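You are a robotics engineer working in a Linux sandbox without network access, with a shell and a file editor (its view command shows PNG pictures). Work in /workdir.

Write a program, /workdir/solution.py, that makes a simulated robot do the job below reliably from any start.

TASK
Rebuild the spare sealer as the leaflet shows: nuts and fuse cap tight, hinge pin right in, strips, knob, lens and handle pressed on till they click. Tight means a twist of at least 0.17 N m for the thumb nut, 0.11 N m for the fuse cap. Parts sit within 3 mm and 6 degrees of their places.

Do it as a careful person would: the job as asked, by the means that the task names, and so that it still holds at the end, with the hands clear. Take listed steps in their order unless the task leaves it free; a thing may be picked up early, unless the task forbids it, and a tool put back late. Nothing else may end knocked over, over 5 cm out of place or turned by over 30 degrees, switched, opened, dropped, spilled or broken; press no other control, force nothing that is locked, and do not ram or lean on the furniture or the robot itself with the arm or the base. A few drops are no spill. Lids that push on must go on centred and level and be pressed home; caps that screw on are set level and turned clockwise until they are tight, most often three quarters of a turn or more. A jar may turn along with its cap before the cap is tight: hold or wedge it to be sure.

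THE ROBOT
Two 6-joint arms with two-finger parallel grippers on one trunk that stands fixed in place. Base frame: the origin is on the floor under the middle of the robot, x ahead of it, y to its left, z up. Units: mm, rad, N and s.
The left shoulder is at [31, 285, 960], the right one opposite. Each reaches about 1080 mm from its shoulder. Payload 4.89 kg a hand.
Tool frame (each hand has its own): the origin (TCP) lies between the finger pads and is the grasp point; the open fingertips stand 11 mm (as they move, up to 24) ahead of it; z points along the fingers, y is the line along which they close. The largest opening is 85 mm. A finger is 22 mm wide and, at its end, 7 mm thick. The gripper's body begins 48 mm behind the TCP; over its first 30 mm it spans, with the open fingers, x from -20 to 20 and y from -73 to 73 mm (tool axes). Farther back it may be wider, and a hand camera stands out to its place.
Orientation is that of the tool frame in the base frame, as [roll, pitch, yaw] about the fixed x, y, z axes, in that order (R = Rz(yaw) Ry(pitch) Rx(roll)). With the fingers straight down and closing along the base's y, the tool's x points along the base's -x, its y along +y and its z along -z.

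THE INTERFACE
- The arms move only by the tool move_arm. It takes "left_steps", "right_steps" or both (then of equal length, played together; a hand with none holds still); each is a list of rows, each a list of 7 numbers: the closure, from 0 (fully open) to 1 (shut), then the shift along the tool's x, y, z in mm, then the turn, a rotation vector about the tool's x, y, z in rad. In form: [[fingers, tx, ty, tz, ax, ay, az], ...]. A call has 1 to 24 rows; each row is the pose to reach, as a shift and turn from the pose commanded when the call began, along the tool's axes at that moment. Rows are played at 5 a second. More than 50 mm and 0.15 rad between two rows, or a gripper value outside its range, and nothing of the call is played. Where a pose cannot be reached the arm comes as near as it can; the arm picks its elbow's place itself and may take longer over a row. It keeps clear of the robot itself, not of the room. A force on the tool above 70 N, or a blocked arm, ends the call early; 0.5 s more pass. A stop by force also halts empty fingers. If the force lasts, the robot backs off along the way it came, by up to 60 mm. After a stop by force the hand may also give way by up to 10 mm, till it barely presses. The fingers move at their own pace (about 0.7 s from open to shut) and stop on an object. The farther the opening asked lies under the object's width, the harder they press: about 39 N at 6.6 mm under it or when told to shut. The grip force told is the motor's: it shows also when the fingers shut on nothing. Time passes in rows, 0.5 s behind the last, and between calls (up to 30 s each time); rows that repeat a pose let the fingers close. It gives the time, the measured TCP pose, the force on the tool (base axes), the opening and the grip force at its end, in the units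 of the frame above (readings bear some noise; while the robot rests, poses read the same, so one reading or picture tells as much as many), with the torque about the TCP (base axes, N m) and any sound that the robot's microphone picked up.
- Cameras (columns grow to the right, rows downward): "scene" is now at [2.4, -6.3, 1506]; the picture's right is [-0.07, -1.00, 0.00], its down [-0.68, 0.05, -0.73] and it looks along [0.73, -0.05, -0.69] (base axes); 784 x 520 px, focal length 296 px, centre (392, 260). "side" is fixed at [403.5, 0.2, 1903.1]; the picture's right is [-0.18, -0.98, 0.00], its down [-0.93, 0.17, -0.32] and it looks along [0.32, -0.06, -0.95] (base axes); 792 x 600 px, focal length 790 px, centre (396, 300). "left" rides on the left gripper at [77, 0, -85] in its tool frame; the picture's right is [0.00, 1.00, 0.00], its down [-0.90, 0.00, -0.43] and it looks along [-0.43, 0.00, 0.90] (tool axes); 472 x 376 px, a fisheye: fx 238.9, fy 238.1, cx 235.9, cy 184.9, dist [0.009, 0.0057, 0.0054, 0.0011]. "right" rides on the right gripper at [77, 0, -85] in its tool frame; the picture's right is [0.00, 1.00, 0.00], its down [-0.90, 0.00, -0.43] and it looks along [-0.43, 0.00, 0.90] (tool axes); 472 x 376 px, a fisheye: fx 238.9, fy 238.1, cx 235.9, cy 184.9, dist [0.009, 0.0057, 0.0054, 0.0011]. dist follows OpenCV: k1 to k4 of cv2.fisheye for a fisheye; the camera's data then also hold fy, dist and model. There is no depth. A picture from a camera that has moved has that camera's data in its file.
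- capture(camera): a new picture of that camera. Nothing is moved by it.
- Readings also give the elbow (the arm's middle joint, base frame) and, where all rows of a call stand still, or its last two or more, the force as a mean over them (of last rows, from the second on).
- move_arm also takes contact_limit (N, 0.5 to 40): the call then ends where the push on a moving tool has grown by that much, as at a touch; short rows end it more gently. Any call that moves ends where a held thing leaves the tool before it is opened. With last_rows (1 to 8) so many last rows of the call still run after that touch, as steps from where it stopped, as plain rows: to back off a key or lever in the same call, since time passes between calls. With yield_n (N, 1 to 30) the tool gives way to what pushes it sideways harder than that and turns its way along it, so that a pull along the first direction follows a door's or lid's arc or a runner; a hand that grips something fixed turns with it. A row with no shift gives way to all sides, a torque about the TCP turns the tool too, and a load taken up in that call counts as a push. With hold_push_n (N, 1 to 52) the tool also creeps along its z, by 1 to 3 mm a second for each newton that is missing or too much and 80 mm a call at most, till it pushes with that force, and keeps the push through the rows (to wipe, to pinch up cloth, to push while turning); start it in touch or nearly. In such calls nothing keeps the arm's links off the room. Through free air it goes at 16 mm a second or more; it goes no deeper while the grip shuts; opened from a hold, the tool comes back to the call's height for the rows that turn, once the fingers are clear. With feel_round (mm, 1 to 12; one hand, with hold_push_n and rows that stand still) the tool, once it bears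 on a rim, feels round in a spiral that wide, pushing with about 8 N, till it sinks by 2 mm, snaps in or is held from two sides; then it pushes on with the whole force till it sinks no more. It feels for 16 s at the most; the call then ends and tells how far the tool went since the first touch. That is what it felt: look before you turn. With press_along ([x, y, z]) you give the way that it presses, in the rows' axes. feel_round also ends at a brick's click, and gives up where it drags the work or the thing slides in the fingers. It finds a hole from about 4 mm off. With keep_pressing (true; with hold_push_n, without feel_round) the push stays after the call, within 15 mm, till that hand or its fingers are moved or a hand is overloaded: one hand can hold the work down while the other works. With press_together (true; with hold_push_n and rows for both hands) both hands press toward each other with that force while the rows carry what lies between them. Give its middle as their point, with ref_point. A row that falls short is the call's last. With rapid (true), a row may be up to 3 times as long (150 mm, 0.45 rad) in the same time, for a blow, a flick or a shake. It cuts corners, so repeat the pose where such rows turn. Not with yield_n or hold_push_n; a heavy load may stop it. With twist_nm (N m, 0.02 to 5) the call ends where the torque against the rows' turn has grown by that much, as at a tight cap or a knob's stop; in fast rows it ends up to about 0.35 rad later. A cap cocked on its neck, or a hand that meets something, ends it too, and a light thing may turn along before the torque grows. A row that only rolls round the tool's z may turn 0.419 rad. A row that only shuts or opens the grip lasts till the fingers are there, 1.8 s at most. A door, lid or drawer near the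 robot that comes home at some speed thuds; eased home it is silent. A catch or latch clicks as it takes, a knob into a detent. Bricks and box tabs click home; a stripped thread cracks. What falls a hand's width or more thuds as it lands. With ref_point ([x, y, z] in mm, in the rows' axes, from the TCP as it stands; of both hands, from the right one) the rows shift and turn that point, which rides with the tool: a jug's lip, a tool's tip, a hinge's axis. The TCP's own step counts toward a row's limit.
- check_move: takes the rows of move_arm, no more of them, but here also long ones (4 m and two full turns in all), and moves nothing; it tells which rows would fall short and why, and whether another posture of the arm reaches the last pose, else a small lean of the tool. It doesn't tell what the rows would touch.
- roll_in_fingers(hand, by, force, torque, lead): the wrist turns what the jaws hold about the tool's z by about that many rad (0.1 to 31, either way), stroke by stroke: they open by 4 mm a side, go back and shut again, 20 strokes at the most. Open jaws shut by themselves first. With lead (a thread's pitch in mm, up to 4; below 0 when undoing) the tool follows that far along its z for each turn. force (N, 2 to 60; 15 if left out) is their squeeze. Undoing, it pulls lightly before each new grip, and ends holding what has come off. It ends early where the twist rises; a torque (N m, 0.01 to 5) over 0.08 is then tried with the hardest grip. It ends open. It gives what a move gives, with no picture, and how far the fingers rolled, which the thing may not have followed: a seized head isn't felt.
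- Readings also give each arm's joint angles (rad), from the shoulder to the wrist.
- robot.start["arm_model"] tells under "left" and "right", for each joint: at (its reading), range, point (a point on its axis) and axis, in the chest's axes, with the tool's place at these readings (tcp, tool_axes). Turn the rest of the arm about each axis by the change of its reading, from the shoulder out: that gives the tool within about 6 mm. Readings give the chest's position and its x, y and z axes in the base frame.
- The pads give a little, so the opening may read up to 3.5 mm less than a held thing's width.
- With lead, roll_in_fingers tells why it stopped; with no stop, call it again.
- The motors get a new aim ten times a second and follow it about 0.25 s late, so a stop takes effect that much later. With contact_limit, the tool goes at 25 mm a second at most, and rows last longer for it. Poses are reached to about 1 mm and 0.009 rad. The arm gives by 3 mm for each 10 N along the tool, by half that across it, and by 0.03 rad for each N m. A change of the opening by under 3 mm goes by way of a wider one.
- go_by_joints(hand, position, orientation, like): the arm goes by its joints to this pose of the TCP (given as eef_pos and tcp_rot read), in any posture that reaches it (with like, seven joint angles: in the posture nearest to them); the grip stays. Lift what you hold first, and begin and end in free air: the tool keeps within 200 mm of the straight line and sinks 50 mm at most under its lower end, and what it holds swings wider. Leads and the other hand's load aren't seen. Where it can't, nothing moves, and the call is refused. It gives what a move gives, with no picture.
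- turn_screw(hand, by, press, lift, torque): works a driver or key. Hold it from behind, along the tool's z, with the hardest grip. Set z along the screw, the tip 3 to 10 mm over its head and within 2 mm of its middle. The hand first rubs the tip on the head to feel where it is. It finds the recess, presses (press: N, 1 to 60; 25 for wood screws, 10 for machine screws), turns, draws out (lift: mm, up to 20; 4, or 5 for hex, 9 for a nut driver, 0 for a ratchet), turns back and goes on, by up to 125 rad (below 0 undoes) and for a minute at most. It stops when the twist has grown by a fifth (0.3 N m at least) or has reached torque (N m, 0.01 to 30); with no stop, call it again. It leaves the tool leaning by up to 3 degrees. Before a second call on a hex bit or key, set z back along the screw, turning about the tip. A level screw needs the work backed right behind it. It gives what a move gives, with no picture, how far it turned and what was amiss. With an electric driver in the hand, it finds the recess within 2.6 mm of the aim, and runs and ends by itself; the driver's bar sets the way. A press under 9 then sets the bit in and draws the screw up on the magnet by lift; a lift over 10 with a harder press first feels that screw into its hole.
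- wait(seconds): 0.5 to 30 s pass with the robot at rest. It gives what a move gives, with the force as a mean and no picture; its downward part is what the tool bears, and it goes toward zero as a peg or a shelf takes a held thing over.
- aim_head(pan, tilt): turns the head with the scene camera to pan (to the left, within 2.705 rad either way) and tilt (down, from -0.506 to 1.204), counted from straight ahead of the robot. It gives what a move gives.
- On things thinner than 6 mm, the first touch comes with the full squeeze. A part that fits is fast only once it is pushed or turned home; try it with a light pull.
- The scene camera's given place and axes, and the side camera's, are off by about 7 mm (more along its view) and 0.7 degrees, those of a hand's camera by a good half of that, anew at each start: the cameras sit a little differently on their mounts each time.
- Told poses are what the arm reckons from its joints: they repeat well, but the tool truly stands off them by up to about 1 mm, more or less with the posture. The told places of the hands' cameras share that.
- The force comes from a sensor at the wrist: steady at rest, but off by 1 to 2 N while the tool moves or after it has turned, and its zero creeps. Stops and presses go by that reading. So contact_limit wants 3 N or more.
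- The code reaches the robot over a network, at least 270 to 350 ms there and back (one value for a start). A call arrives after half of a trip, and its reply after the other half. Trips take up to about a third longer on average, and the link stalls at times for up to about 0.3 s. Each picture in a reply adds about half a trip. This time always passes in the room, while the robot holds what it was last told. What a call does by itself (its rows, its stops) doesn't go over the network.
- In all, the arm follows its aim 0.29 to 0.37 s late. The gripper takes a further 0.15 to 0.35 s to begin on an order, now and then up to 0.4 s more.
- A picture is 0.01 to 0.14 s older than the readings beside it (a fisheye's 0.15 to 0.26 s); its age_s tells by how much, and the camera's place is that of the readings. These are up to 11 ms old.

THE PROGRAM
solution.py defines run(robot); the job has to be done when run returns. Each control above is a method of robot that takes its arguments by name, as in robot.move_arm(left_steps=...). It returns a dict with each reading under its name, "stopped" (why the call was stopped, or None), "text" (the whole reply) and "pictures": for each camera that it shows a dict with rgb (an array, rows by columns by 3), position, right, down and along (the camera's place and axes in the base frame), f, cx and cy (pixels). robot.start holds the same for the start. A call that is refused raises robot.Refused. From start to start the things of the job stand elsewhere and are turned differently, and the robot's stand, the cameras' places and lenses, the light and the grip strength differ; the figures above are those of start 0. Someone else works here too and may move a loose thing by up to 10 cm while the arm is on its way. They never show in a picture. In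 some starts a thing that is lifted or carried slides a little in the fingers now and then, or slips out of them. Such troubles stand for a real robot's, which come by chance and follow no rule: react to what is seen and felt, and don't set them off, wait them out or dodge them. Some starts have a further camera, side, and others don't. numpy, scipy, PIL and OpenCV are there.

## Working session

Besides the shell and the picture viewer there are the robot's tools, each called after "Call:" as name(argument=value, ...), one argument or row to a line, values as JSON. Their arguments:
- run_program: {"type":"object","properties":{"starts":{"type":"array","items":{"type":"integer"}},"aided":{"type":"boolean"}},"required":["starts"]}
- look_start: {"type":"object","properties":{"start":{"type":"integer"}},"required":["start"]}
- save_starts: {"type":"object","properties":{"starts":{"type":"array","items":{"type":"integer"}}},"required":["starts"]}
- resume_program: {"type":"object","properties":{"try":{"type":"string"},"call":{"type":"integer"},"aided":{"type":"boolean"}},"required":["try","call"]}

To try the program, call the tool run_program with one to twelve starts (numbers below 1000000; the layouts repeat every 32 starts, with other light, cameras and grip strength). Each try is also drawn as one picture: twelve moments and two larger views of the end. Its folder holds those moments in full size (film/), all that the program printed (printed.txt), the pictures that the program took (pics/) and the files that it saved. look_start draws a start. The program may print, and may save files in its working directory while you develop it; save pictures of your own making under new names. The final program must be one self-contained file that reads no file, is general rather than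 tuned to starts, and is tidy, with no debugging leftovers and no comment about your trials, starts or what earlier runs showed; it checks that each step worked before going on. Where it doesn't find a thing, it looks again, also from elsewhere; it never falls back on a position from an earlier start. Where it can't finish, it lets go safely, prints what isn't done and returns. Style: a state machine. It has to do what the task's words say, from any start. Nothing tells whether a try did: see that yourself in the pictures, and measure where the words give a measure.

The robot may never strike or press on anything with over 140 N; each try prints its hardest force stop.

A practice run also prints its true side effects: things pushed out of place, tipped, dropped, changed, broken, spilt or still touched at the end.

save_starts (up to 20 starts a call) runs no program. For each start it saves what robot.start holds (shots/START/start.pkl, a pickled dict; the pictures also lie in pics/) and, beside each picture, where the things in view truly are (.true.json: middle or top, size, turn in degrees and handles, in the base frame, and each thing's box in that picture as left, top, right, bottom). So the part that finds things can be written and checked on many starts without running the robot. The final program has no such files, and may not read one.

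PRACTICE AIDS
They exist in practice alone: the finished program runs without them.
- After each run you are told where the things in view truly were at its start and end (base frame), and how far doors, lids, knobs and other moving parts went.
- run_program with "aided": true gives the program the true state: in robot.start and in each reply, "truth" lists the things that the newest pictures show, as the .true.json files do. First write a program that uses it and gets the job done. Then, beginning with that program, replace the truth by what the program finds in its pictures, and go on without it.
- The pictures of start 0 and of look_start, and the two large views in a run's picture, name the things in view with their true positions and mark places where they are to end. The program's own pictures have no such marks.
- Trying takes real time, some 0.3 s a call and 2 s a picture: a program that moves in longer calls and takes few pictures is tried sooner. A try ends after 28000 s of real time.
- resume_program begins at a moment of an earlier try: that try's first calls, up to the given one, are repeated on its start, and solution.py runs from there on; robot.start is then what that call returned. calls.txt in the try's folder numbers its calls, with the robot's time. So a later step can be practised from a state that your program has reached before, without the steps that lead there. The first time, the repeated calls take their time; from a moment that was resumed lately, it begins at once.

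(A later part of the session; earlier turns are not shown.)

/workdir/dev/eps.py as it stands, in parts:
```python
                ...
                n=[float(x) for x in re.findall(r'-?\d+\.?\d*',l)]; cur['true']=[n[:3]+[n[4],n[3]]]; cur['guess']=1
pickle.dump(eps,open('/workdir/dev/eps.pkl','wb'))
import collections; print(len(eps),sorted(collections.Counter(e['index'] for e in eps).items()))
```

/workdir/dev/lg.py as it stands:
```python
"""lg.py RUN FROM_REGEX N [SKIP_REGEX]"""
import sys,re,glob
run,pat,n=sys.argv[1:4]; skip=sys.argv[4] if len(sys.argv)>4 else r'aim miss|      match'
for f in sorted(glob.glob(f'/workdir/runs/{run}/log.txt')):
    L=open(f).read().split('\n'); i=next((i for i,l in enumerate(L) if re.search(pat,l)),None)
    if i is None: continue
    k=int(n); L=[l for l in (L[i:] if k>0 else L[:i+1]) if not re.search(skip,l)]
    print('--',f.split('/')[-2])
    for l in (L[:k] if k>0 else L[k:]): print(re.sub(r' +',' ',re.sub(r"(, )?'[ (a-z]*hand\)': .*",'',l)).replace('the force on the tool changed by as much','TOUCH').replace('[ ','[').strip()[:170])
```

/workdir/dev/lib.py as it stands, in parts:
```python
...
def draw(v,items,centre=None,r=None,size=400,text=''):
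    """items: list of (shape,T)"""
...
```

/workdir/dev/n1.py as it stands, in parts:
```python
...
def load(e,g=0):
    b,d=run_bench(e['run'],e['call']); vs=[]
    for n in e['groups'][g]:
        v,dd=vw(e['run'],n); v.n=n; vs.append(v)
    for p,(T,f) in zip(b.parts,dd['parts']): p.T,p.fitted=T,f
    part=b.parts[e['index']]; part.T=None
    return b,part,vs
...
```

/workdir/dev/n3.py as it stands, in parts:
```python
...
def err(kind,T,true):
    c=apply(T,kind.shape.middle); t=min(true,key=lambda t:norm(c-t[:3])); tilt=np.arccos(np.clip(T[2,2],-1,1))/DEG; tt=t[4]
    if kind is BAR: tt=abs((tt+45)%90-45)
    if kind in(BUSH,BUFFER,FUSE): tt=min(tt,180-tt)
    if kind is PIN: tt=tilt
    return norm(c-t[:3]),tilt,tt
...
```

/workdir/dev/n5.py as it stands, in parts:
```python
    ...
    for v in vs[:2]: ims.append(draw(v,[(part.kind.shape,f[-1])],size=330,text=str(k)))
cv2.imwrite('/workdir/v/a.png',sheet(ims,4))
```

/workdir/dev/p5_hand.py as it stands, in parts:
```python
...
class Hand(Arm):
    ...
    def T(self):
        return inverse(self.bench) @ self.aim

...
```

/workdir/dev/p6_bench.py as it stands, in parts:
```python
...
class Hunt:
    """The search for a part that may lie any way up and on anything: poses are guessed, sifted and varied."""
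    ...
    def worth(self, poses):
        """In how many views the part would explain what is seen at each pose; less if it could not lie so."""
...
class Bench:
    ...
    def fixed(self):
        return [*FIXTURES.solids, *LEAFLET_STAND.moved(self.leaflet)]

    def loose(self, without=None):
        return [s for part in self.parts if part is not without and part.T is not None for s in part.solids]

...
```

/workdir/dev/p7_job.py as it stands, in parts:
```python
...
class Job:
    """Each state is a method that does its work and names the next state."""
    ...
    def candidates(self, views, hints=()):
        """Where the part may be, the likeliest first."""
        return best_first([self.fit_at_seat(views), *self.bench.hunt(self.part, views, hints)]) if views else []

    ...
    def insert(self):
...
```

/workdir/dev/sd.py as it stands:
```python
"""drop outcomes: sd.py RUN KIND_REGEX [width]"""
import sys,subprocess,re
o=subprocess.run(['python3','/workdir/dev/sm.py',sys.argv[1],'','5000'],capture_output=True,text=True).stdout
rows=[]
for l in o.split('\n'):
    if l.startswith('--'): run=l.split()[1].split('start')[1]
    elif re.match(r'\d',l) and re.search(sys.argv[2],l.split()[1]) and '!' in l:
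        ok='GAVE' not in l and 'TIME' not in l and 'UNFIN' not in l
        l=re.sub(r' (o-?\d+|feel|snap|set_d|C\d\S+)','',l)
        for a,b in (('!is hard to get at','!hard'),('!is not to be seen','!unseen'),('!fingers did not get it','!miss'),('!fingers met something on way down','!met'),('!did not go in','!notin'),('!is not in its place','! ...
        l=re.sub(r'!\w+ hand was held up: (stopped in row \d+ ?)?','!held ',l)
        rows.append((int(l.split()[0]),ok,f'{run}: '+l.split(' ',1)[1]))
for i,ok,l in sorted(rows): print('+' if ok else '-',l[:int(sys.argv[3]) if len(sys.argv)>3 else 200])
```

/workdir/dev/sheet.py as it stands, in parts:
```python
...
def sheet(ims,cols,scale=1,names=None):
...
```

```bash
cd /workdir; python3 dev/sd.py '017*' . 2000 | cut -c1 | sort | uniq -c; python3 dev/sd.py '017*' . 2000 | grep -E '^-|!|NO|UNSEEN|F-' | cut -c1-300
```

```text
     88 +
      6 -
+ 21: bar #50 NONE drag F(z7 t0/0 e0) l4 H(5,12,2d)
+ 4: bar #50 r2 F(z59 t1/46 e2) r1 !miss F(z59 t1/47 e2) r1
- 14: element #142 r1 F(z3 t0/0 e2) l7w18p4>r1 drag !hard F(z3 t0/0 e2) l7w18p4>r1 drag !hard F(z3 t0/0 e2) l7w18p4>r1 drag !hard F(z3 t0/0 e2) l7w18p4>r1 drag !hard !GAVE UP
- 5: element #132 r1 UNSEEN UNSEEN UNSEEN UNSEEN UNSEEN UNSEEN UNSEEN UNSEEN !GAVE UP
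+ 0: element #141 r2 F(z21 t0/0 e1) r1 !place press
+ 4: element #157 r1 F(z47 t18/18 e2) r2 !place press
+ 8: element #159 r3w18>r1 !miss F(z9 t0) r4w18>r1 F(z21 t0) r1
+ 26: cover #258 l3 !gone F(z8 t0/0 e1) l3 F(z8 t0/0 e1) l3
- 5: strip #722 r1 F(z18 t3/3 e2) r2 pop press pop !could not be pressed home F(z66 t0/2 e2) press pop !could not be pressed home F(z66 t0/2 e2) r2 pop pop pop press pop !could not be pressed home F(z66 t0/2 e3) press pop !could not be pressed home !GAVE UP
+ 26: strip #324 l4 F(z6 t103/103 e1) l7w8>r6w8^>l7 r6w8^>l7 !met F(z6 t103/103 e2) r9w8p7^>l7 hand
- 5: strip #865 l0>r1 F(z14 t0/0 e1) l0>r1 r1 pop press pop !could not be pressed home F(z66 t0/0 e2) press pop !could not be pressed home F(z66 t0/0 e2) r2 pop press pop !could not be pressed home F(z67 t0/0 e2) !GAVE UP
+ 1: strip #307 r5 F(z7 t90/90 e1) l6w8^>r5 !met F(z6 t103/103 e1) l8w8^>r4 hand
- 2: arm #556 r1 UNSEEN UNSEEN UNSEEN UNSEEN UNSEEN UNSEEN UNSEEN UNSEEN !TIME
+ 0: arm #515 r1 F(z19 t113/111 e1) r12w18p7^>l3>r1 hand r1 !notin H(-1,10,-5d)
+ 0: pin #618 r2 r2 F(z10 t93/128 e1) r3w8>r1 SLIP !held F(z6 t85/175 e1) r2>r1 r1 press
+ 12: pin #578 r1 SLIP !row 1 steps farther than a row can; noth F(z6 t85/31 e1) r1 press
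+ 1: pin #558 r1 UNSEEN UNSEEN F- F(z55 t85/43 e1) r1 press
+ 31: pin #691 r2 F(z9 t85/56 e1) r5 !notin press !could not be pressed home F(z6 t85/104 e1) r5 press
+ 5: pin #1175 r2 F(z6 t85/108 e3) r2w8>r1 r1 SLIP !held F(z6 t85/160 e2) r1 press
- 5: handle #1273 r1 F(z10 t0) r1 !TIME
+ 0: handle #708 l1 F(z19 t90) l5w21^>r6 hand !place l2 H(-1,0,3d) pop
```

```bash
cd /workdir/dev; python3 eps.py '014*' '015*' '016*' '017*' | cut -c1-5; cat > /tmp/a6.py <<'E'
import sys; sys.path.insert(0,'/workdir/dev')
from n3 import *
ims=[]
for a in sys.argv[1:]:
    r,i=a.split(':'); k,e=[(k,e) for k,e in enumerate(eps) if e['run']==r.replace('s','_start') and e['index']==int(i)][0]; hints=[]
    print(k,e['true'],[len(g) for g in e['groups']])
    for g in (0,1):
        b,part,vs=load(e,g); j=Job(None); j.bench=b; j.index=e['index']; F=j.candidates(vs,hints); hints=[F[0].T]
        h=Hunt(part.kind,vs,b.fixed()+b.loose(part),b.clutter)
        print('  ',[(round(float(m.support),2),round(float(h.worth(m.T[None])[0]),2),*np.round(err(part.kind,m.T,e['true'])[:2]).tolist()) for m in F[:6:2]])
        for v in vs[:2]: ims.append(draw(v,[(part.kind.shape,F[0].T)],np.array(e['true'][0][:3]),part.kind.shape.radius*(1+.4*g)+10,330,a))
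cv2.imwrite('/workdir/v/a.png',sheet(ims,4))
E
python3 /tmp/a6.py 017s5:3 017s2:15 017s1:16; python3 lg.py 017_start12 'steps farther' -7
```

```text
253 [
232 [[11.4, 14.4, 58.0, -90, 90]] [6, 4, 18]
   [(0.11, -3.82, 37.0, 1.0)]
   [(0.14, -2.46, 32.0, 0.0)]
189 [[-9.0, 2.3, 76.1, -91, 2]] [6, 4, 4, 4, 18, 4, 4]
   [(0.27, 1.42, 2.0, 0.0), (0.25, 1.47, 1.0, 2.0), (0.2, 1.33, 1.0, 2.0)]
   [(0.17, 0.51, 1.0, 3.0), (0.16, 0.52, 1.0, 2.0), (0.15, 0.49, 2.0, 0.0)]
156 [[-29.5, -158.9, 56.3, -91, 43]] [6, 3, 3, 3, 18, 3, 3]
   [(0.31, 2.84, 1.0, 85.0), (0.31, 2.95, 1.0, 85.0), (0.26, 2.94, 1.0, 85.0)]
   [(0.33, 1.81, 1.0, 85.0), (0.31, 1.56, 1.0, 85.0), (0.3, 1.56, 1.0, 85.0)]
-- 017_start12
#582 t1376 r10 conta5 > [-165.3 -389.2 28.2] F -0.2 0.1 0.8 M 0.0 -0.02 0.01 g 28.6 0.0
#583 t1378 r1 > [-165.3 -389.2 28.3] F -0.1 0.1 0.6 M -0.02 -0.03 0.01 g 15.6 35.0
== insert 16 hinge pin t1378.2 call583 cpu140
SABOTAGE 14 21 [-85.2 -201.8 107.39]
STOP stopped in row 8 (right hand): the held thing left the tool; the commanded pose is now the measured one
#584 t1380 r14 > [-151.2 -356.7 74.2] F 0.0 -0.1 0.2 M 0.0 0.03 -0.03 g 0.0 26.1 row 8: the held thing left the tool; the command
hinge pin: row 1 steps farther than a row can; nothing moved
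```

View /workdir/v/a.png

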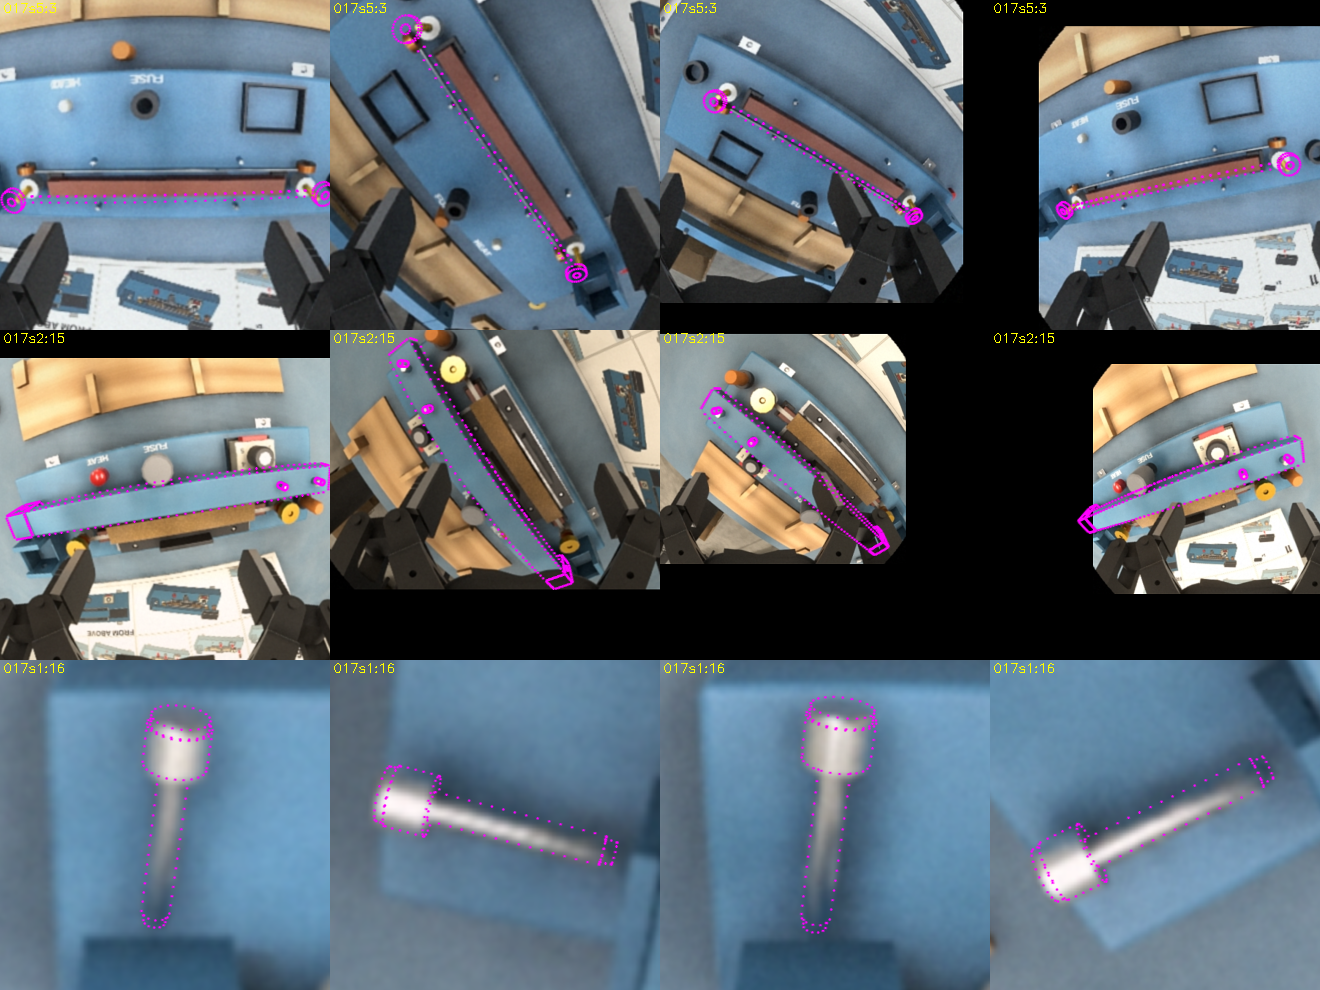

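```bash
cd /workdir && ls dev && wc -l dev/p*.py && cat dev/p7_job.py
```

```text
__pycache__
bak1
bak2
bak3
build.py
cal.pkl
coarse.pkl
e_1.py
e_debug.py
e_exp.py
e_survey.py
eps.pkl
eps.py
lg.py
lib.py
m2.pkl
m2.py
m3.py
meas.py
n1.py
n2.py
n3.py
n4.py
n5.py
n6.py
ov.py
p1_shapes.py
p2_model.py
p3_vision.py
p4_plan.py
p5_hand.py
p6_bench.py
p7_job.py
rep.py
sd.py
sheet.py
slips.py
sm.py
sv.py
tw.py
worlds.pkl
x.py
   220 dev/p1_shapes.py
   287 dev/p2_model.py
   392 dev/p3_vision.py
   467 dev/p4_plan.py
   175 dev/p5_hand.py
   247 dev/p6_bench.py
   590 dev/p7_job.py
  2378 total
# --------------------------------------------------------------------------
# The job
# --------------------------------------------------------------------------
# Camera places and the points looked at, for the left hand; the right one mirrors them.
NEAR_VIEWS = (((-90, 110, 300), (-50, 60, 50)), ((-95, 130, 175), (0, 110, 50)), ((-5, 205, 190), (0, 115, 50)),
              ((100, 130, 220), (55, 110, 30)), ((-10, 25, 185), (0, 120, 50)))
WIDE_VIEWS = (((110, 30, 230), (100, 30, 0)), ((-130, 70, 260), (-130, 70, 0)), ((-320, 100, 240), (-220, 100, 0)),
              ((-270, 290, 240), (-190, 290, 0)), ((-180, 480, 270), (-140, 470, 0)), ((40, 470, 270), (40, 470, 0)),
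              ((110, 290, 250), (90, 290, 0)))
PATIENCE = 14                              # a step is planned this many times at most
TWIST_MARGIN = 0.055                       # N m


class State(Enum):
    FIND_SEALER = auto()
    CALIBRATE = auto()
    PLAN = auto()
    SEARCH = auto()
    DRAG = auto()
    PICK = auto()
    HAND_OVER = auto()
    SET_DOWN = auto()
    INSERT = auto()
    PRESS = auto()
    SCREW = auto()
    CHECK = auto()
    RECOVER = auto()
    FINISH = auto()
    DONE = auto()


def sights_round(target, spread, height, bearings):
    """Pairs of a camera place and the point looked at."""
    return [(target + turn(Z * a) @ X * spread + Z * height, target) for a in bearings]


def close_sights(kind, T):
    if kind.shape.radius < 60:
        return sights_round(apply(T, kind.shape.middle), 70, 130 + kind.shape.radius, np.array([180, 60, -60]) * DEG)
    sides = yaw_of(T) + np.array([90, -90]) * DEG
    ends = apply(T, 0.6 * kind.ends + 0.4 * kind.shape.middle)
    return sights_round(ends[0], 70, 160, sides) + sights_round(ends[1], 70, 160, sides[::-1])


class Job:
    """Each state is a method that does its work and names the next state."""

    def __init__(self, robot):
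        self.robot = robot
        self.hands, self.bench = [], None
        self.hand = None                   # the one that is over the bench
        self.index = 0
        self.legs = []                     # what is left of the plan for the present step
        self.held = None                   # the carried part's pose in the tool frame
        self.trail = []                    # the places where the part last was
        self.history = []                  # the states that the present step has been through
        self.sounds = []                   # what has been heard in it

    @property
    def step(self):
        return STEPS[self.index]

    @property
    def part(self):
        return self.bench.parts[self.index]

    @property
    def leg(self):
        return self.legs[0]

    @property
    def clicked(self):
        heard = ' '.join(self.sounds)
        return heard.rfind('snap') > heard.rfind('pop')

    def run(self):
        state = State.FIND_SEALER
        while state is not State.DONE:
            self.history.append(state)
            try:
                state = getattr(self, state.name.lower())()
            except (Mishap, self.robot.Refused) as trouble:
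                print(f'{self.step.kind.name}: {trouble}')
                if state is State.FINISH:
                    break
                state = State.RECOVER if self.history.count(State.RECOVER) < 2 * PATIENCE else State.FINISH

    # ----- Looking -----
    def park(self, hand):
        if not hand.parked:
            hand.travel(hand.resting(), self.bench.airspace())
            hand.parked = True

    def engage(self, hand):
        """Only one hand is over the bench at a time."""
        for other in self.hands:
            if other is not hand:
                self.park(other)
        self.hand = hand
        return hand

    def views(self, sights, hands):
        airspace, views = self.bench.airspace(), []
        for eye, target in sights:
            options = [(hand, *hand.viewpoint(target, eye, airspace)) for hand in hands]
            hand, tool, cost = min(options, key=lambda option: option[2] + 2 * option[0].parked)
            if np.isfinite(cost):
                self.engage(hand).travel(tool, airspace, OPENING)
                views.append(hand.look())
        return views

    def find_sealer(self):
        start = self.robot.start
        ahead, tilt = start['head pan, tilt']
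        fingers = Shape(*gripper(OPENING).moved(inverse(CAMERA))[:14])
        pictures = {name: picture for name, picture in start['pictures'].items() if name != 'side'}
        for pan in ahead + np.array([0, 0.35, -0.35, 0.7, -0.7]):
            if pan != ahead:
                self.robot.aim_head(pan=float(pan), tilt=float(tilt))
                pictures.update(self.robot.capture(camera='scene')['pictures'])
            guess = flat(0, 0, BENCH_HEIGHT, pan) @ flat(860, 0, 0)
            views = [View(p, inverse(guess) @ camera_pose(p), None if name == 'scene' else fingers)
                     for name, p in pictures.items()]
            atlas = Atlas(views, (-600, 400), (-700, 700), 10, farthest=2000)
            trials = atlas.propose(LANDMARKS, [flat(0, 0, 0, a * DEG) for a in range(-90, 90, 6)], 2)
            fits = [match(LANDMARKS, T, views, (20, 20, 0, 0, 0, 0.1), COARSE, farthest=2000) for T in trials]
            sealer = max(fits, key=lambda m: m.support, default=None)
            if sealer and sealer.support > 0.12:
                break
        else:
            print('The sealer was not found.')
            return State.FINISH
        for view in views:
            view.C = inverse(sealer.T) @ view.C
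            error = match(LANDMARKS, np.eye(4), [view], (5, 5, 5, 0.012, 0.012, 0.012), COARSE,
                          centre=view.C[:3, 3], farthest=2000)
            view.C = inverse(error.T) @ view.C
        fits = [match(LEAFLET, flat(140, y, 0), views, (80, 80, 0, 0, 0, 0.3), (25, 18, 12, *COARSE), TALL,
                      farthest=2000) for y in (-60, 60)]
        self.bench = Bench(max(fits, key=lambda m: m.support).T)
        self.hands = [Hand(self.robot, name, guess @ sealer.T, self.sounds) for name in ('left', 'right')]
        return State.CALIBRATE

    def calibrate(self):
        overview = []
        for hand in self.hands:
            near = self.views(np.multiply(NEAR_VIEWS, (1, hand.side, 1)), [hand])
            hand.bench = hand.bench @ match(LANDMARKS, np.eye(4), near[:1], (12, 12, 0, 0, 0, 0.04), (12, *COARSE)).T
            if hand.calibrate(near, (8, 8, 3, 0.02), COARSE) < 0.35:
                raise Mishap(f'the {hand.name} camera does not show the sealer')
            overview += near[::3] + self.views(np.multiply(WIDE_VIEWS, (1, hand.side, 1)), [hand])
            self.bench.fit_leaflet(overview)
        self.bench.survey(overview)
        return State.PLAN

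    def search(self):
        """Look for the part round where it last was, then all over the bench."""
        near = [(eye, (eye + target) * (0.5, 0.5, 0)) for place in self.trail
                for eye, target in sights_round(place * (1, 1, 0), 100, 275, np.array([180, 60, -60]) * DEG)]
        everywhere = [np.multiply(sight, (1, side, 1)) + [Z * 30, Z * 0]
                      for side in (1, -1) for sight in NEAR_VIEWS[::3] + WIDE_VIEWS]
        for sights in (near, everywhere):
            views = self.views(sights, self.hands)
            if views and self.identify(views):
                return State.PLAN
        raise Mishap('it is not to be seen')

    def candidates(self, views, hints=()):
        """Where the part may be, the likeliest first."""
        return best_first([self.fit_at_seat(views), *self.bench.hunt(self.part, views, hints)]) if views else []

    def identify(self, views):
        """Take a close look at whatever may be the part. Tells whether it was found."""
        bench, part, kind = self.bench, self.part, self.part.kind
        bench.review(bench.atlas(views))
        places, best = [], Match(None, 0.8 * LEAST_SUPPORT[kind], 0)
        for suspect in self.candidates(views):
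            if suspect.support < 0.12 or len(places) > 2 or best.support > LEAST_SUPPORT[kind] + 0.08:
                break
            part.T = suspect.T
            if all(norm(part.centre - place) > 15 for place in places):
                places.append(part.centre)
                closer = self.views(close_sights(kind, part.T), self.hands)
                for found in self.candidates(closer, [part.T])[:1]:
                    if norm(apply(found.T, kind.shape.middle) - part.centre) < 8:
                        found.support = max(found.support, (found.support + suspect.support) / 2)
                    best = best_first([best, found])[0]
        part.T = best.T
        if part.T is not None:
            bench.clutter[widened(relief(part.solids), 5) > 0] = 0
        return part.T is not None

    # ----- Fetching -----
    def plan(self):
        step, part = self.step, self.part
        if self.history.count(State.PLAN) > PATIENCE:
            return State.FINISH
        if part.T is None:
            return State.SEARCH
        self.trail = [part.centre]
        remedy = State.SCREW if step.fix is Fix.SCREW else State.PRESS
        if step.started(part.T) and [s for s in self.history if s in (remedy, State.INSERT)][-2:] != [remedy] * 2:
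            return remedy
        self.legs = plan(step, part.T, self.hands, self.bench.terrain(part))
        if np.isinf(total(self.legs)):
            return State.DRAG
        cramped = part.centre[2] < DECK and (self.leg.source.least > 5.5 or self.leg.source.play < 7)
        return State.DRAG if cramped and State.DRAG not in self.history[-4:] else State.PICK

    def drag(self):
        """Slide a part that the fingers cannot get round, with the shut fingertips."""
        part = self.part
        way = dragging(part.kind, part.T, self.hands, self.bench.terrain(part))
        if way is None:
            raise Mishap('it is hard to get at')
        hand, tool, shift = way
        above = self.approach(hand, tool)
        if not self.still_there():
            return State.PLAN
        hand.move(above, opening=0)
        hand.move(shifted(tool, Z * 8), 5, contact_limit=5)
        if part.kind is ARM:
            placed = not hand.push((tool - hand.T)[:3, 3], 4)
        else:
            placed = hand.push(-Z * 16, 3) and apart(hand.actual, tool)[0] < 6
            hand.shift(-Z * 7 * GIVE)
        if not placed:
            self.bench.shunned.append(tool)
            raise Mishap('the fingertips did not come down where they should')
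        hand.shift(shift, 4, contact_limit=12)
        part.T = shifted(part.T, (hand.actual - tool)[:3, 3] * (1, 1, 0))
        hand.shift(Z * 3 - unit(shift) * 2)
        self.lift()
        self.trail, part.T = [part.centre], None
        return State.SEARCH

    def approach(self, hand, tool):
        """Go to above a tool pose, with the fingers wide enough to see between them."""
        airspace = self.bench.airspace()
        above = shifted(tool, Z * max(airspace.rise(tool[None], hull(60, 0))[0], 30))
        self.engage(hand).travel(above, airspace, 60)
        return above

    def still_there(self):
        """Correct the part's pose from a new picture. Tells whether the plan still holds."""
        part = self.part
        found = self.bench.confirm(part, [self.hand.look()])
        if found is None and State.SEARCH not in self.history[-3:]:
            raise Mishap('it is no longer where it was')
        if found is None:
            return True
        moved = norm(apply(found - part.T, part.kind.ends)).max()
        if moved > 4 and State.SEARCH in self.history[-3:]:
            return True
        part.T = found
        return moved < 4

    def pick(self):
        part, leg, hand = self.part, self.leg, self.leg.hand
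        above = self.approach(hand, part.T @ leg.turn_at_source @ leg.hold)
        if not self.still_there():
            return State.PLAN
        tool = part.T @ leg.turn_at_source @ leg.hold
        near = shifted(tool, 22 * unit(Z - tool[2, 1] * tool[:3, 1]))
        hand.move(shifted(near, Z * (above[2, 3] - near[2, 3])), opening=leg.width + leg.source.play)
        if hand.follow(between(hand.T, near, 5) + between(near, tool, 4), contact_limit=5):
            if hand.actual[2, 3] - tool[2, 3] > 3.5:
                self.bench.shunned.append(tool)
                raise Mishap('the fingers met something on the way down')
            hand.shift(Z * 0.3)
        if not hand.grasp(leg.width):
            self.bench.shunned.append(tool)
            raise Mishap('the fingers did not get it')
        self.held = leg.gripped(inverse(hand.actual) @ part.T @ leg.turn_at_source)
        self.slide_out()
        self.withdraw()
        return self.errand()

    def slide_out(self):
        """Draw a part that lies beside the sealer away from it; it may reach under it, between its feet."""
        points = apply(self.part.T, skin(self.part.kind.shape, 6))
        ways = (turn(Z * a * DEG) @ X * length for length in range(0, 40, 2) for a in range(0, 360, 45))
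        way = next((way for way in ways if Shape(BODY).distance(points + way).min() > 2), 0 * X)
        if way.any() and self.part.centre[2] < 20:
            self.hand.shift(way + Z * 0.5, 4, contact_limit=15)

    def errand(self):
        """The state that ends the present leg."""
        if self.leg.goal.aloft:
            return State.HAND_OVER
        return State.SET_DOWN if self.legs[1:] else State.INSERT

    def check_grip(self):
        if self.hand.gap < EMPTY:
            raise Mishap('it slipped out of the fingers')

    def carry(self, T):
        """Bring the held part to a pose."""
        load = apply(self.held, skin(self.part.kind.shape, 12))
        self.hand.travel(T @ inverse(self.held), self.bench.airspace(self.part), load=load)
        self.check_grip()

    def see_held(self, view):
        """Measure how the part lies in the fingers; it may have slid down or swung between the pads."""
        kind, shape = self.part.kind, self.part.kind.shape
        T, across = view.tool @ self.held, view.tool[:3, 1]
        pads = apply(view.tool, Z * (tip_ahead(self.hand.gap) - 5))
        sight, down = unit(pads - view.C[:3, 3]), unit(across[2] * across - Z)
        firm = match(shape, T, [view], (0.7, 0.4, 0.2, 0.004, 0.01, 0.004), FINE, None, pads,
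                     np.c_[np.cross(across, sight), across, sight])
        trials = [match(shape, shifted(about(pads, swing * DEG * across) @ T, drop * down), [view],
                        (1.2, 0.4, 4, 0.004, 0.05, 0.004), COARSE, None, pads, np.c_[np.cross(across, down), across, down])
                  for drop, swing in ((0, 0), (5, 0), (-5, 0), (10, 0), (5, 9), (5, -9))]

        def credit(m):
            risen = max((pads - apply(m.T @ inverse(T), pads)) @ down, 0)
            return m.support - 0.04 * risen - (0 if kind.is_long else 1.4) * apart(m.T, T)[1]

        slid = max(trials, key=credit)
        corners = shape.edges[0]
        moved = norm(view.project(apply(slid.T, corners)) - view.project(apply(T, corners))).mean()
        found = slid if moved > 2.5 and credit(slid) > firm.support + 0.12 else firm
        self.held = inverse(view.tool) @ found.T

    def let_go(self, T):
        """Open the fingers, leaving the part at T, and lift them clear."""
        self.hand.jaws(self.leg.width + self.leg.goal.play)
        self.part.T, self.held = T, None
        self.trail = [self.part.centre]
        self.lift()

    def lift(self):
        hand = self.hand
        hand.shift(Z * max(self.bench.terrain().rise(hand.T[None], hull(60, 0))[0], 0))

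    def hand_over(self):
        giver, leg, shape = self.hand, self.legs[1], self.part.kind.shape
        taker, T = leg.hand, leg.source.T
        self.carry(T @ self.leg.turn_at_goal)
        self.see_held(giver.look())
        giver.move(T @ self.leg.turn_at_goal @ inverse(self.held))
        self.check_grip()
        hold = leg.turn_at_source @ leg.hold
        taker.travel(T @ hold @ pose(-Z * 100), self.bench.airspace(self.part), leg.width + leg.source.play)
        taker.move(T @ hold @ pose(-Z * 40))
        screens = Shape(*gripper(giver.gap).moved(giver.T))
        T = match(shape, T, [taker.look()], (1.5, 1.5, 1.5, 0.01, 0.01, 0.01), COARSE, screens).T
        taken = not taker.move(T @ hold, 4, contact_limit=5) and taker.grasp(leg.width)
        if taken:
            self.hand, self.legs = taker, self.legs[1:]
            self.held = leg.gripped(inverse(taker.actual) @ T @ leg.turn_at_source)
        free = giver if taken else taker
        free.jaws(free.gap + 20)
        free.move(free.T @ pose(-Z * 100))
        self.park(free)
        if not taken:
            raise Mishap('the other hand did not get it')
        return self.errand()

    def set_down(self):
        hand, T = self.hand, self.leg.goal.T @ self.leg.turn_at_goal
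        self.carry(shifted(T, Z * 40))
        self.see_held(hand.look())
        tool = T @ inverse(self.held)
        hand.move(shifted(tool, Z * 35))
        if not hand.shift(-Z * 27, 5, contact_limit=4):
            hand.push(-Z * 20, 3)
        self.check_grip()
        if apart(hand.actual, tool)[0] > 8:
            self.bench.shunned.append(tool)
            raise Mishap('it did not come down on the table')
        self.let_go(self.leg.goal.T)
        return State.PLAN

    # ----- Fitting -----
    def sealer_in(self, view, in_front):
        """Where a view shows the sealer, judged by its edges near the step's seat; and what may hide things there."""
        place = self.step.seat[:3, 3]
        screens = Shape(*self.bench.screens(place, 150, self.part).solids, *in_front)
        return match(SEALER, np.eye(4), [view], (1, 1, 0.4, 0, 0, 0.003), FINE, screens, place, farthest=260).T, screens

    def seat_in(self, view, in_front):
        """Where a view shows the step's seat."""
        shift, screens = self.sealer_in(view, in_front)
        for base in (step for step in STEPS if step.kind is self.step.base):
            found = match(base.kind.shape, shift @ base.seat, [view], (1, 0, 0, 0, 0, 0.01), COARSE[1:], screens)
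            shift = found.T @ inverse(base.seat)
        return shift @ self.step.seat

    def line_up(self, heights):
        """Bring the held part in line with its seat, by sight. Gives the seat as seen."""
        hand, step = self.hand, self.step
        for height in heights:
            view = hand.look()
            self.see_held(view)
            seat = self.seat_in(view, step.kind.shape.moved(hand.T @ self.held))
            tool = seat @ flat(0, 0, step.entry + height) @ self.leg.turn_at_goal @ inverse(self.held)
            hand.move(tool, 4, contact_limit=8)
            self.check_grip()
        return seat

    def height_over(self, seat):
        return (inverse(seat) @ self.hand.actual @ self.held)[2, 3]

    def withdraw(self):
        """Draw the held part back out of its place, if it is in there."""
        step = self.step
        across, along = step.offset(self.hand.T @ self.held)
        if across < 12 and along < step.entry + 8:
            self.hand.shift(step.seat[:3, 2] * (step.entry + 10 - self.height_over(step.seat)), 4, contact_limit=30)

    def click(self):
        """Push on until the part clicks."""
        for force in (10, 30):
            self.hand.push(-self.step.seat[:3, 2] * (3 + GIVE * force), force)
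            if self.clicked:
                break

    def insert(self):
        hand, step = self.hand, self.step
        way = -step.seat[:3, 2]
        self.carry(step.seat @ flat(0, 0, step.entry + 10) @ self.leg.turn_at_goal)
        seat = self.line_up((6, 4))
        rest = step.short + step.thread
        end = step.short if step.fix is Fix.PUSH else -5
        for radius in (3, 3, 4, 0):
            hand.push(way * (self.height_over(seat) - end), 4)
            self.check_grip()
            before = self.height_over(seat)
            if before < rest + 1.5 or self.clicked or not radius:
                break
            hand.feel(way, radius)
            if not rest + 1.5 < self.height_over(seat) < before - 1:
                break
        self.check_grip()
        entered = self.height_over(seat) < rest + 7.5 and step.offset(hand.actual @ self.held)[0] < 6.5
        if entered and step.fix is Fix.CLICK:
            self.click()
            entered = self.height_over(seat) < step.entry - 3
        if not (entered or self.clicked):
            self.bench.shunned.append(step.seat @ self.leg.turn_at_goal @ self.leg.hold)
            raise Mishap('it did not go in')
        self.let_go(step.seat)
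        if step.fix is Fix.PUSH or (step.fix is Fix.CLICK and not self.clicked):
            return State.PRESS
        return State.SCREW if step.fix is Fix.SCREW else State.CHECK

    def press(self):
        """Ease a part the rest of the way in with the shut fingertips."""
        step = self.step
        way = -step.seat[:3, 2]
        hand, tool = pressing_pose(step, self.hand, self.hands, self.bench.terrain(self.part))
        back = max(step.offset(self.part.T)[1], 2 * step.short) + 12
        self.engage(hand).travel(shifted(tool, Z * 35 - way * back), self.bench.airspace(), 0)
        if hand.shift(-Z * 35, 5, contact_limit=5):
            raise Mishap('the fingers met something on the way down')
        met = hand.push(way * (back + 7), 12 if step.fix is Fix.PUSH else 4)
        if met and (step.fix is not Fix.PUSH or (tool - hand.actual)[:3, 3] @ way > 2):
            hand.feel(way, 2)
        if met and step.fix is Fix.CLICK:
            self.click()
        left = (tool - hand.actual)[:3, 3] @ way
        hand.shift(-way * 8)
        self.part.T = shifted(step.seat, -way * max(left, 0))
        self.lift()
        if not (self.clicked if step.fix is Fix.CLICK else met and left < TOLERANCE):
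            raise Mishap('it could not be pressed home')
        return State.CHECK

    def screw(self):
        """Turn in strokes with a light grip until the twist rises, then tighten."""
        step, part = self.step, self.part
        hand, arc = screwing_arc(step, self.hand, self.hands, self.bench.terrain(part))
        width = step.kind.grips[0].width
        self.engage(hand).travel(shifted(arc[0], Z * 35), self.bench.airspace(), 50)
        seat = self.seat_in(hand.look(), part.solids)
        arc = seat @ inverse(step.seat) @ arc
        sweep = (len(arc) - 1) * ARC_STEP
        stroke = [shifted(T, Z * step.pitch * (sweep - k * ARC_STEP) / (2 * np.pi)) for k, T in enumerate(arc)]
        hand.jaws(width + 7)
        hand.move(stroke[0], 5, contact_limit=6)
        excess = 0.0                       # by how much the twists so far have passed what is asked
        for _ in range(int(1.3 * 2 * np.pi * step.thread / step.pitch / sweep) + 5):
            hand.jaws(width - 5.5)
            if hand.reading('grasp_force') < 3 or hand.gap > width + 3:
                raise Mishap('it is not on its thread')
            twists = []
            for rows in (stroke[-5::-2][::-1], stroke[-3:-2], stroke[-1:]):    # a knurled rim bears unevenly
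                hand.roll(rows)
                twists.append(hand.twist)
            hand.jaws(width + 7)
            stiff = max(twists) - hand.twist > 0.08
            hand.roll(stroke[-4::-3] + stroke[:1])
            if stiff:
                excess += max(self.tighten(seat[:3, 3], width, sweep) - step.torque, 0)
            if excess > TWIST_MARGIN:
                part.T = step.seat
                self.lift()
                return State.CHECK
        raise Mishap('it does not get tight')

    def tighten(self, centre, width, sweep):
        """Turn on by small steps with the hardest grip. Gives the greatest twist."""
        hand, start, slack = self.hand, self.hand.T, self.hand.twist
        hand.jaws(0)
        greatest = slack
        for angle in np.arange(1, 34) * min(1.5 * DEG, sweep / 33):
            hand.follow([about(centre, -Z * angle) @ start])
            greatest = max(greatest, hand.twist)
            if greatest - slack > self.step.torque + 1.5 * TWIST_MARGIN:
                break
        hand.jaws(width + 7)
        slack = max(slack, hand.twist)
        hand.move(start)
        return greatest - slack

    def fit_at_seat(self, views):
        """Fit the part to views of its seat, on which it may stand higher or askew."""
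        step, shape = self.step, self.step.kind.shape
        screens = self.bench.screens(step.seat[:3, 3], shape.radius, self.part)
        sigma = (1.5, 1.5, 2, 0.01, 0.03, 0.02)
        fits = [match(shape, step.seat @ flat(0, 0, height), views, sigma, COARSE, screens, axes=step.seat[:3, :3])
                for height in np.arange(0, min(step.entry + 3, 25), 7)]
        best = max(fits, key=lambda m: m.support)
        return best if best.support > 1.15 * fits[0].support else fits[0]

    def check(self):
        """See that the part is in its place, in doubt from more sides. The pin's place has been felt."""
        step, part = self.step, self.part
        if step.fix is not Fix.PUSH:
            self.hand.jaws(70)
            views = [] if part.kind.is_long else [self.hand.look()]
            if not (views and self.seems_seated(views)):
                if not self.seems_seated(self.views(close_sights(part.kind, step.seat), self.hands)):
                    print(f'{part.kind.name}: it is not in its place')
                    return State.PLAN
        part.T, part.fitted = step.seat, True
        for notes in (self.history, self.trail, self.sounds, self.bench.shunned):
            notes.clear()
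        for other in self.bench.parts:
            other.fitted &= other.kind is not step.loosens
        todo = [k for k, other in enumerate(self.bench.parts) if not other.fitted]
        if not todo:
            return State.FINISH
        self.index = todo[0]
        return State.PLAN

    def seems_seated(self, views):
        part = self.part
        for view in views:
            view.C = inverse(self.sealer_in(view, part.kind.shape.moved(self.step.seat))[0]) @ view.C
        found = self.fit_at_seat(views)
        part.T = found.T if found.support > 0.75 * LEAST_SUPPORT[part.kind] else None
        return part.T is not None and self.step.reached(part.T)

    # ----- Trouble, and the end -----
    def recover(self):
        """Try once more with a part that is still held, or set it down; look for one that is not."""
        if self.history[-2] in (State.FIND_SEALER, State.CALIBRATE):
            return self.history[-2] if len(self.history) < 8 else State.FINISH
        hand, part = self.hand, self.part
        if self.held is not None:
            hand.jaws(0)
            place = apply(hand.T @ self.held, part.kind.shape.middle)
            if hand.gap > EMPTY:
                self.withdraw()
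                if self.history[-2] is State.INSERT and self.history[-3] is not State.RECOVER:
                    return State.INSERT
                self.legs = [way_down(self.leg, self.hands, self.bench.terrain(part), place)]
                return State.SET_DOWN if np.isfinite(self.leg.cost) else State.FINISH
            back = self.trail[-1] - place
            self.held, self.trail = None, [place] + [place + unit(back) * min(norm(back), 160)] * bool(norm(back[:2]) > 70)
        hand.jaws(hand.gap + 6)
        self.lift()
        part.T = None
        return State.PLAN

    def finish(self):
        missing = [step.kind.name for k, step in enumerate(STEPS) if not (self.bench and self.bench.parts[k].fitted)]
        print('Not fitted: ' + ', '.join(missing) if missing else 'The sealer is rebuilt.')
        if self.held is not None:
            self.hand.shift(-Z * self.hand.T[2, 3], 4, contact_limit=4)
            self.let_go(self.hand.T @ self.held)
        for hand in self.hands:
            self.park(hand)
        return State.DONE


def run(robot):
    Job(robot).run()
```

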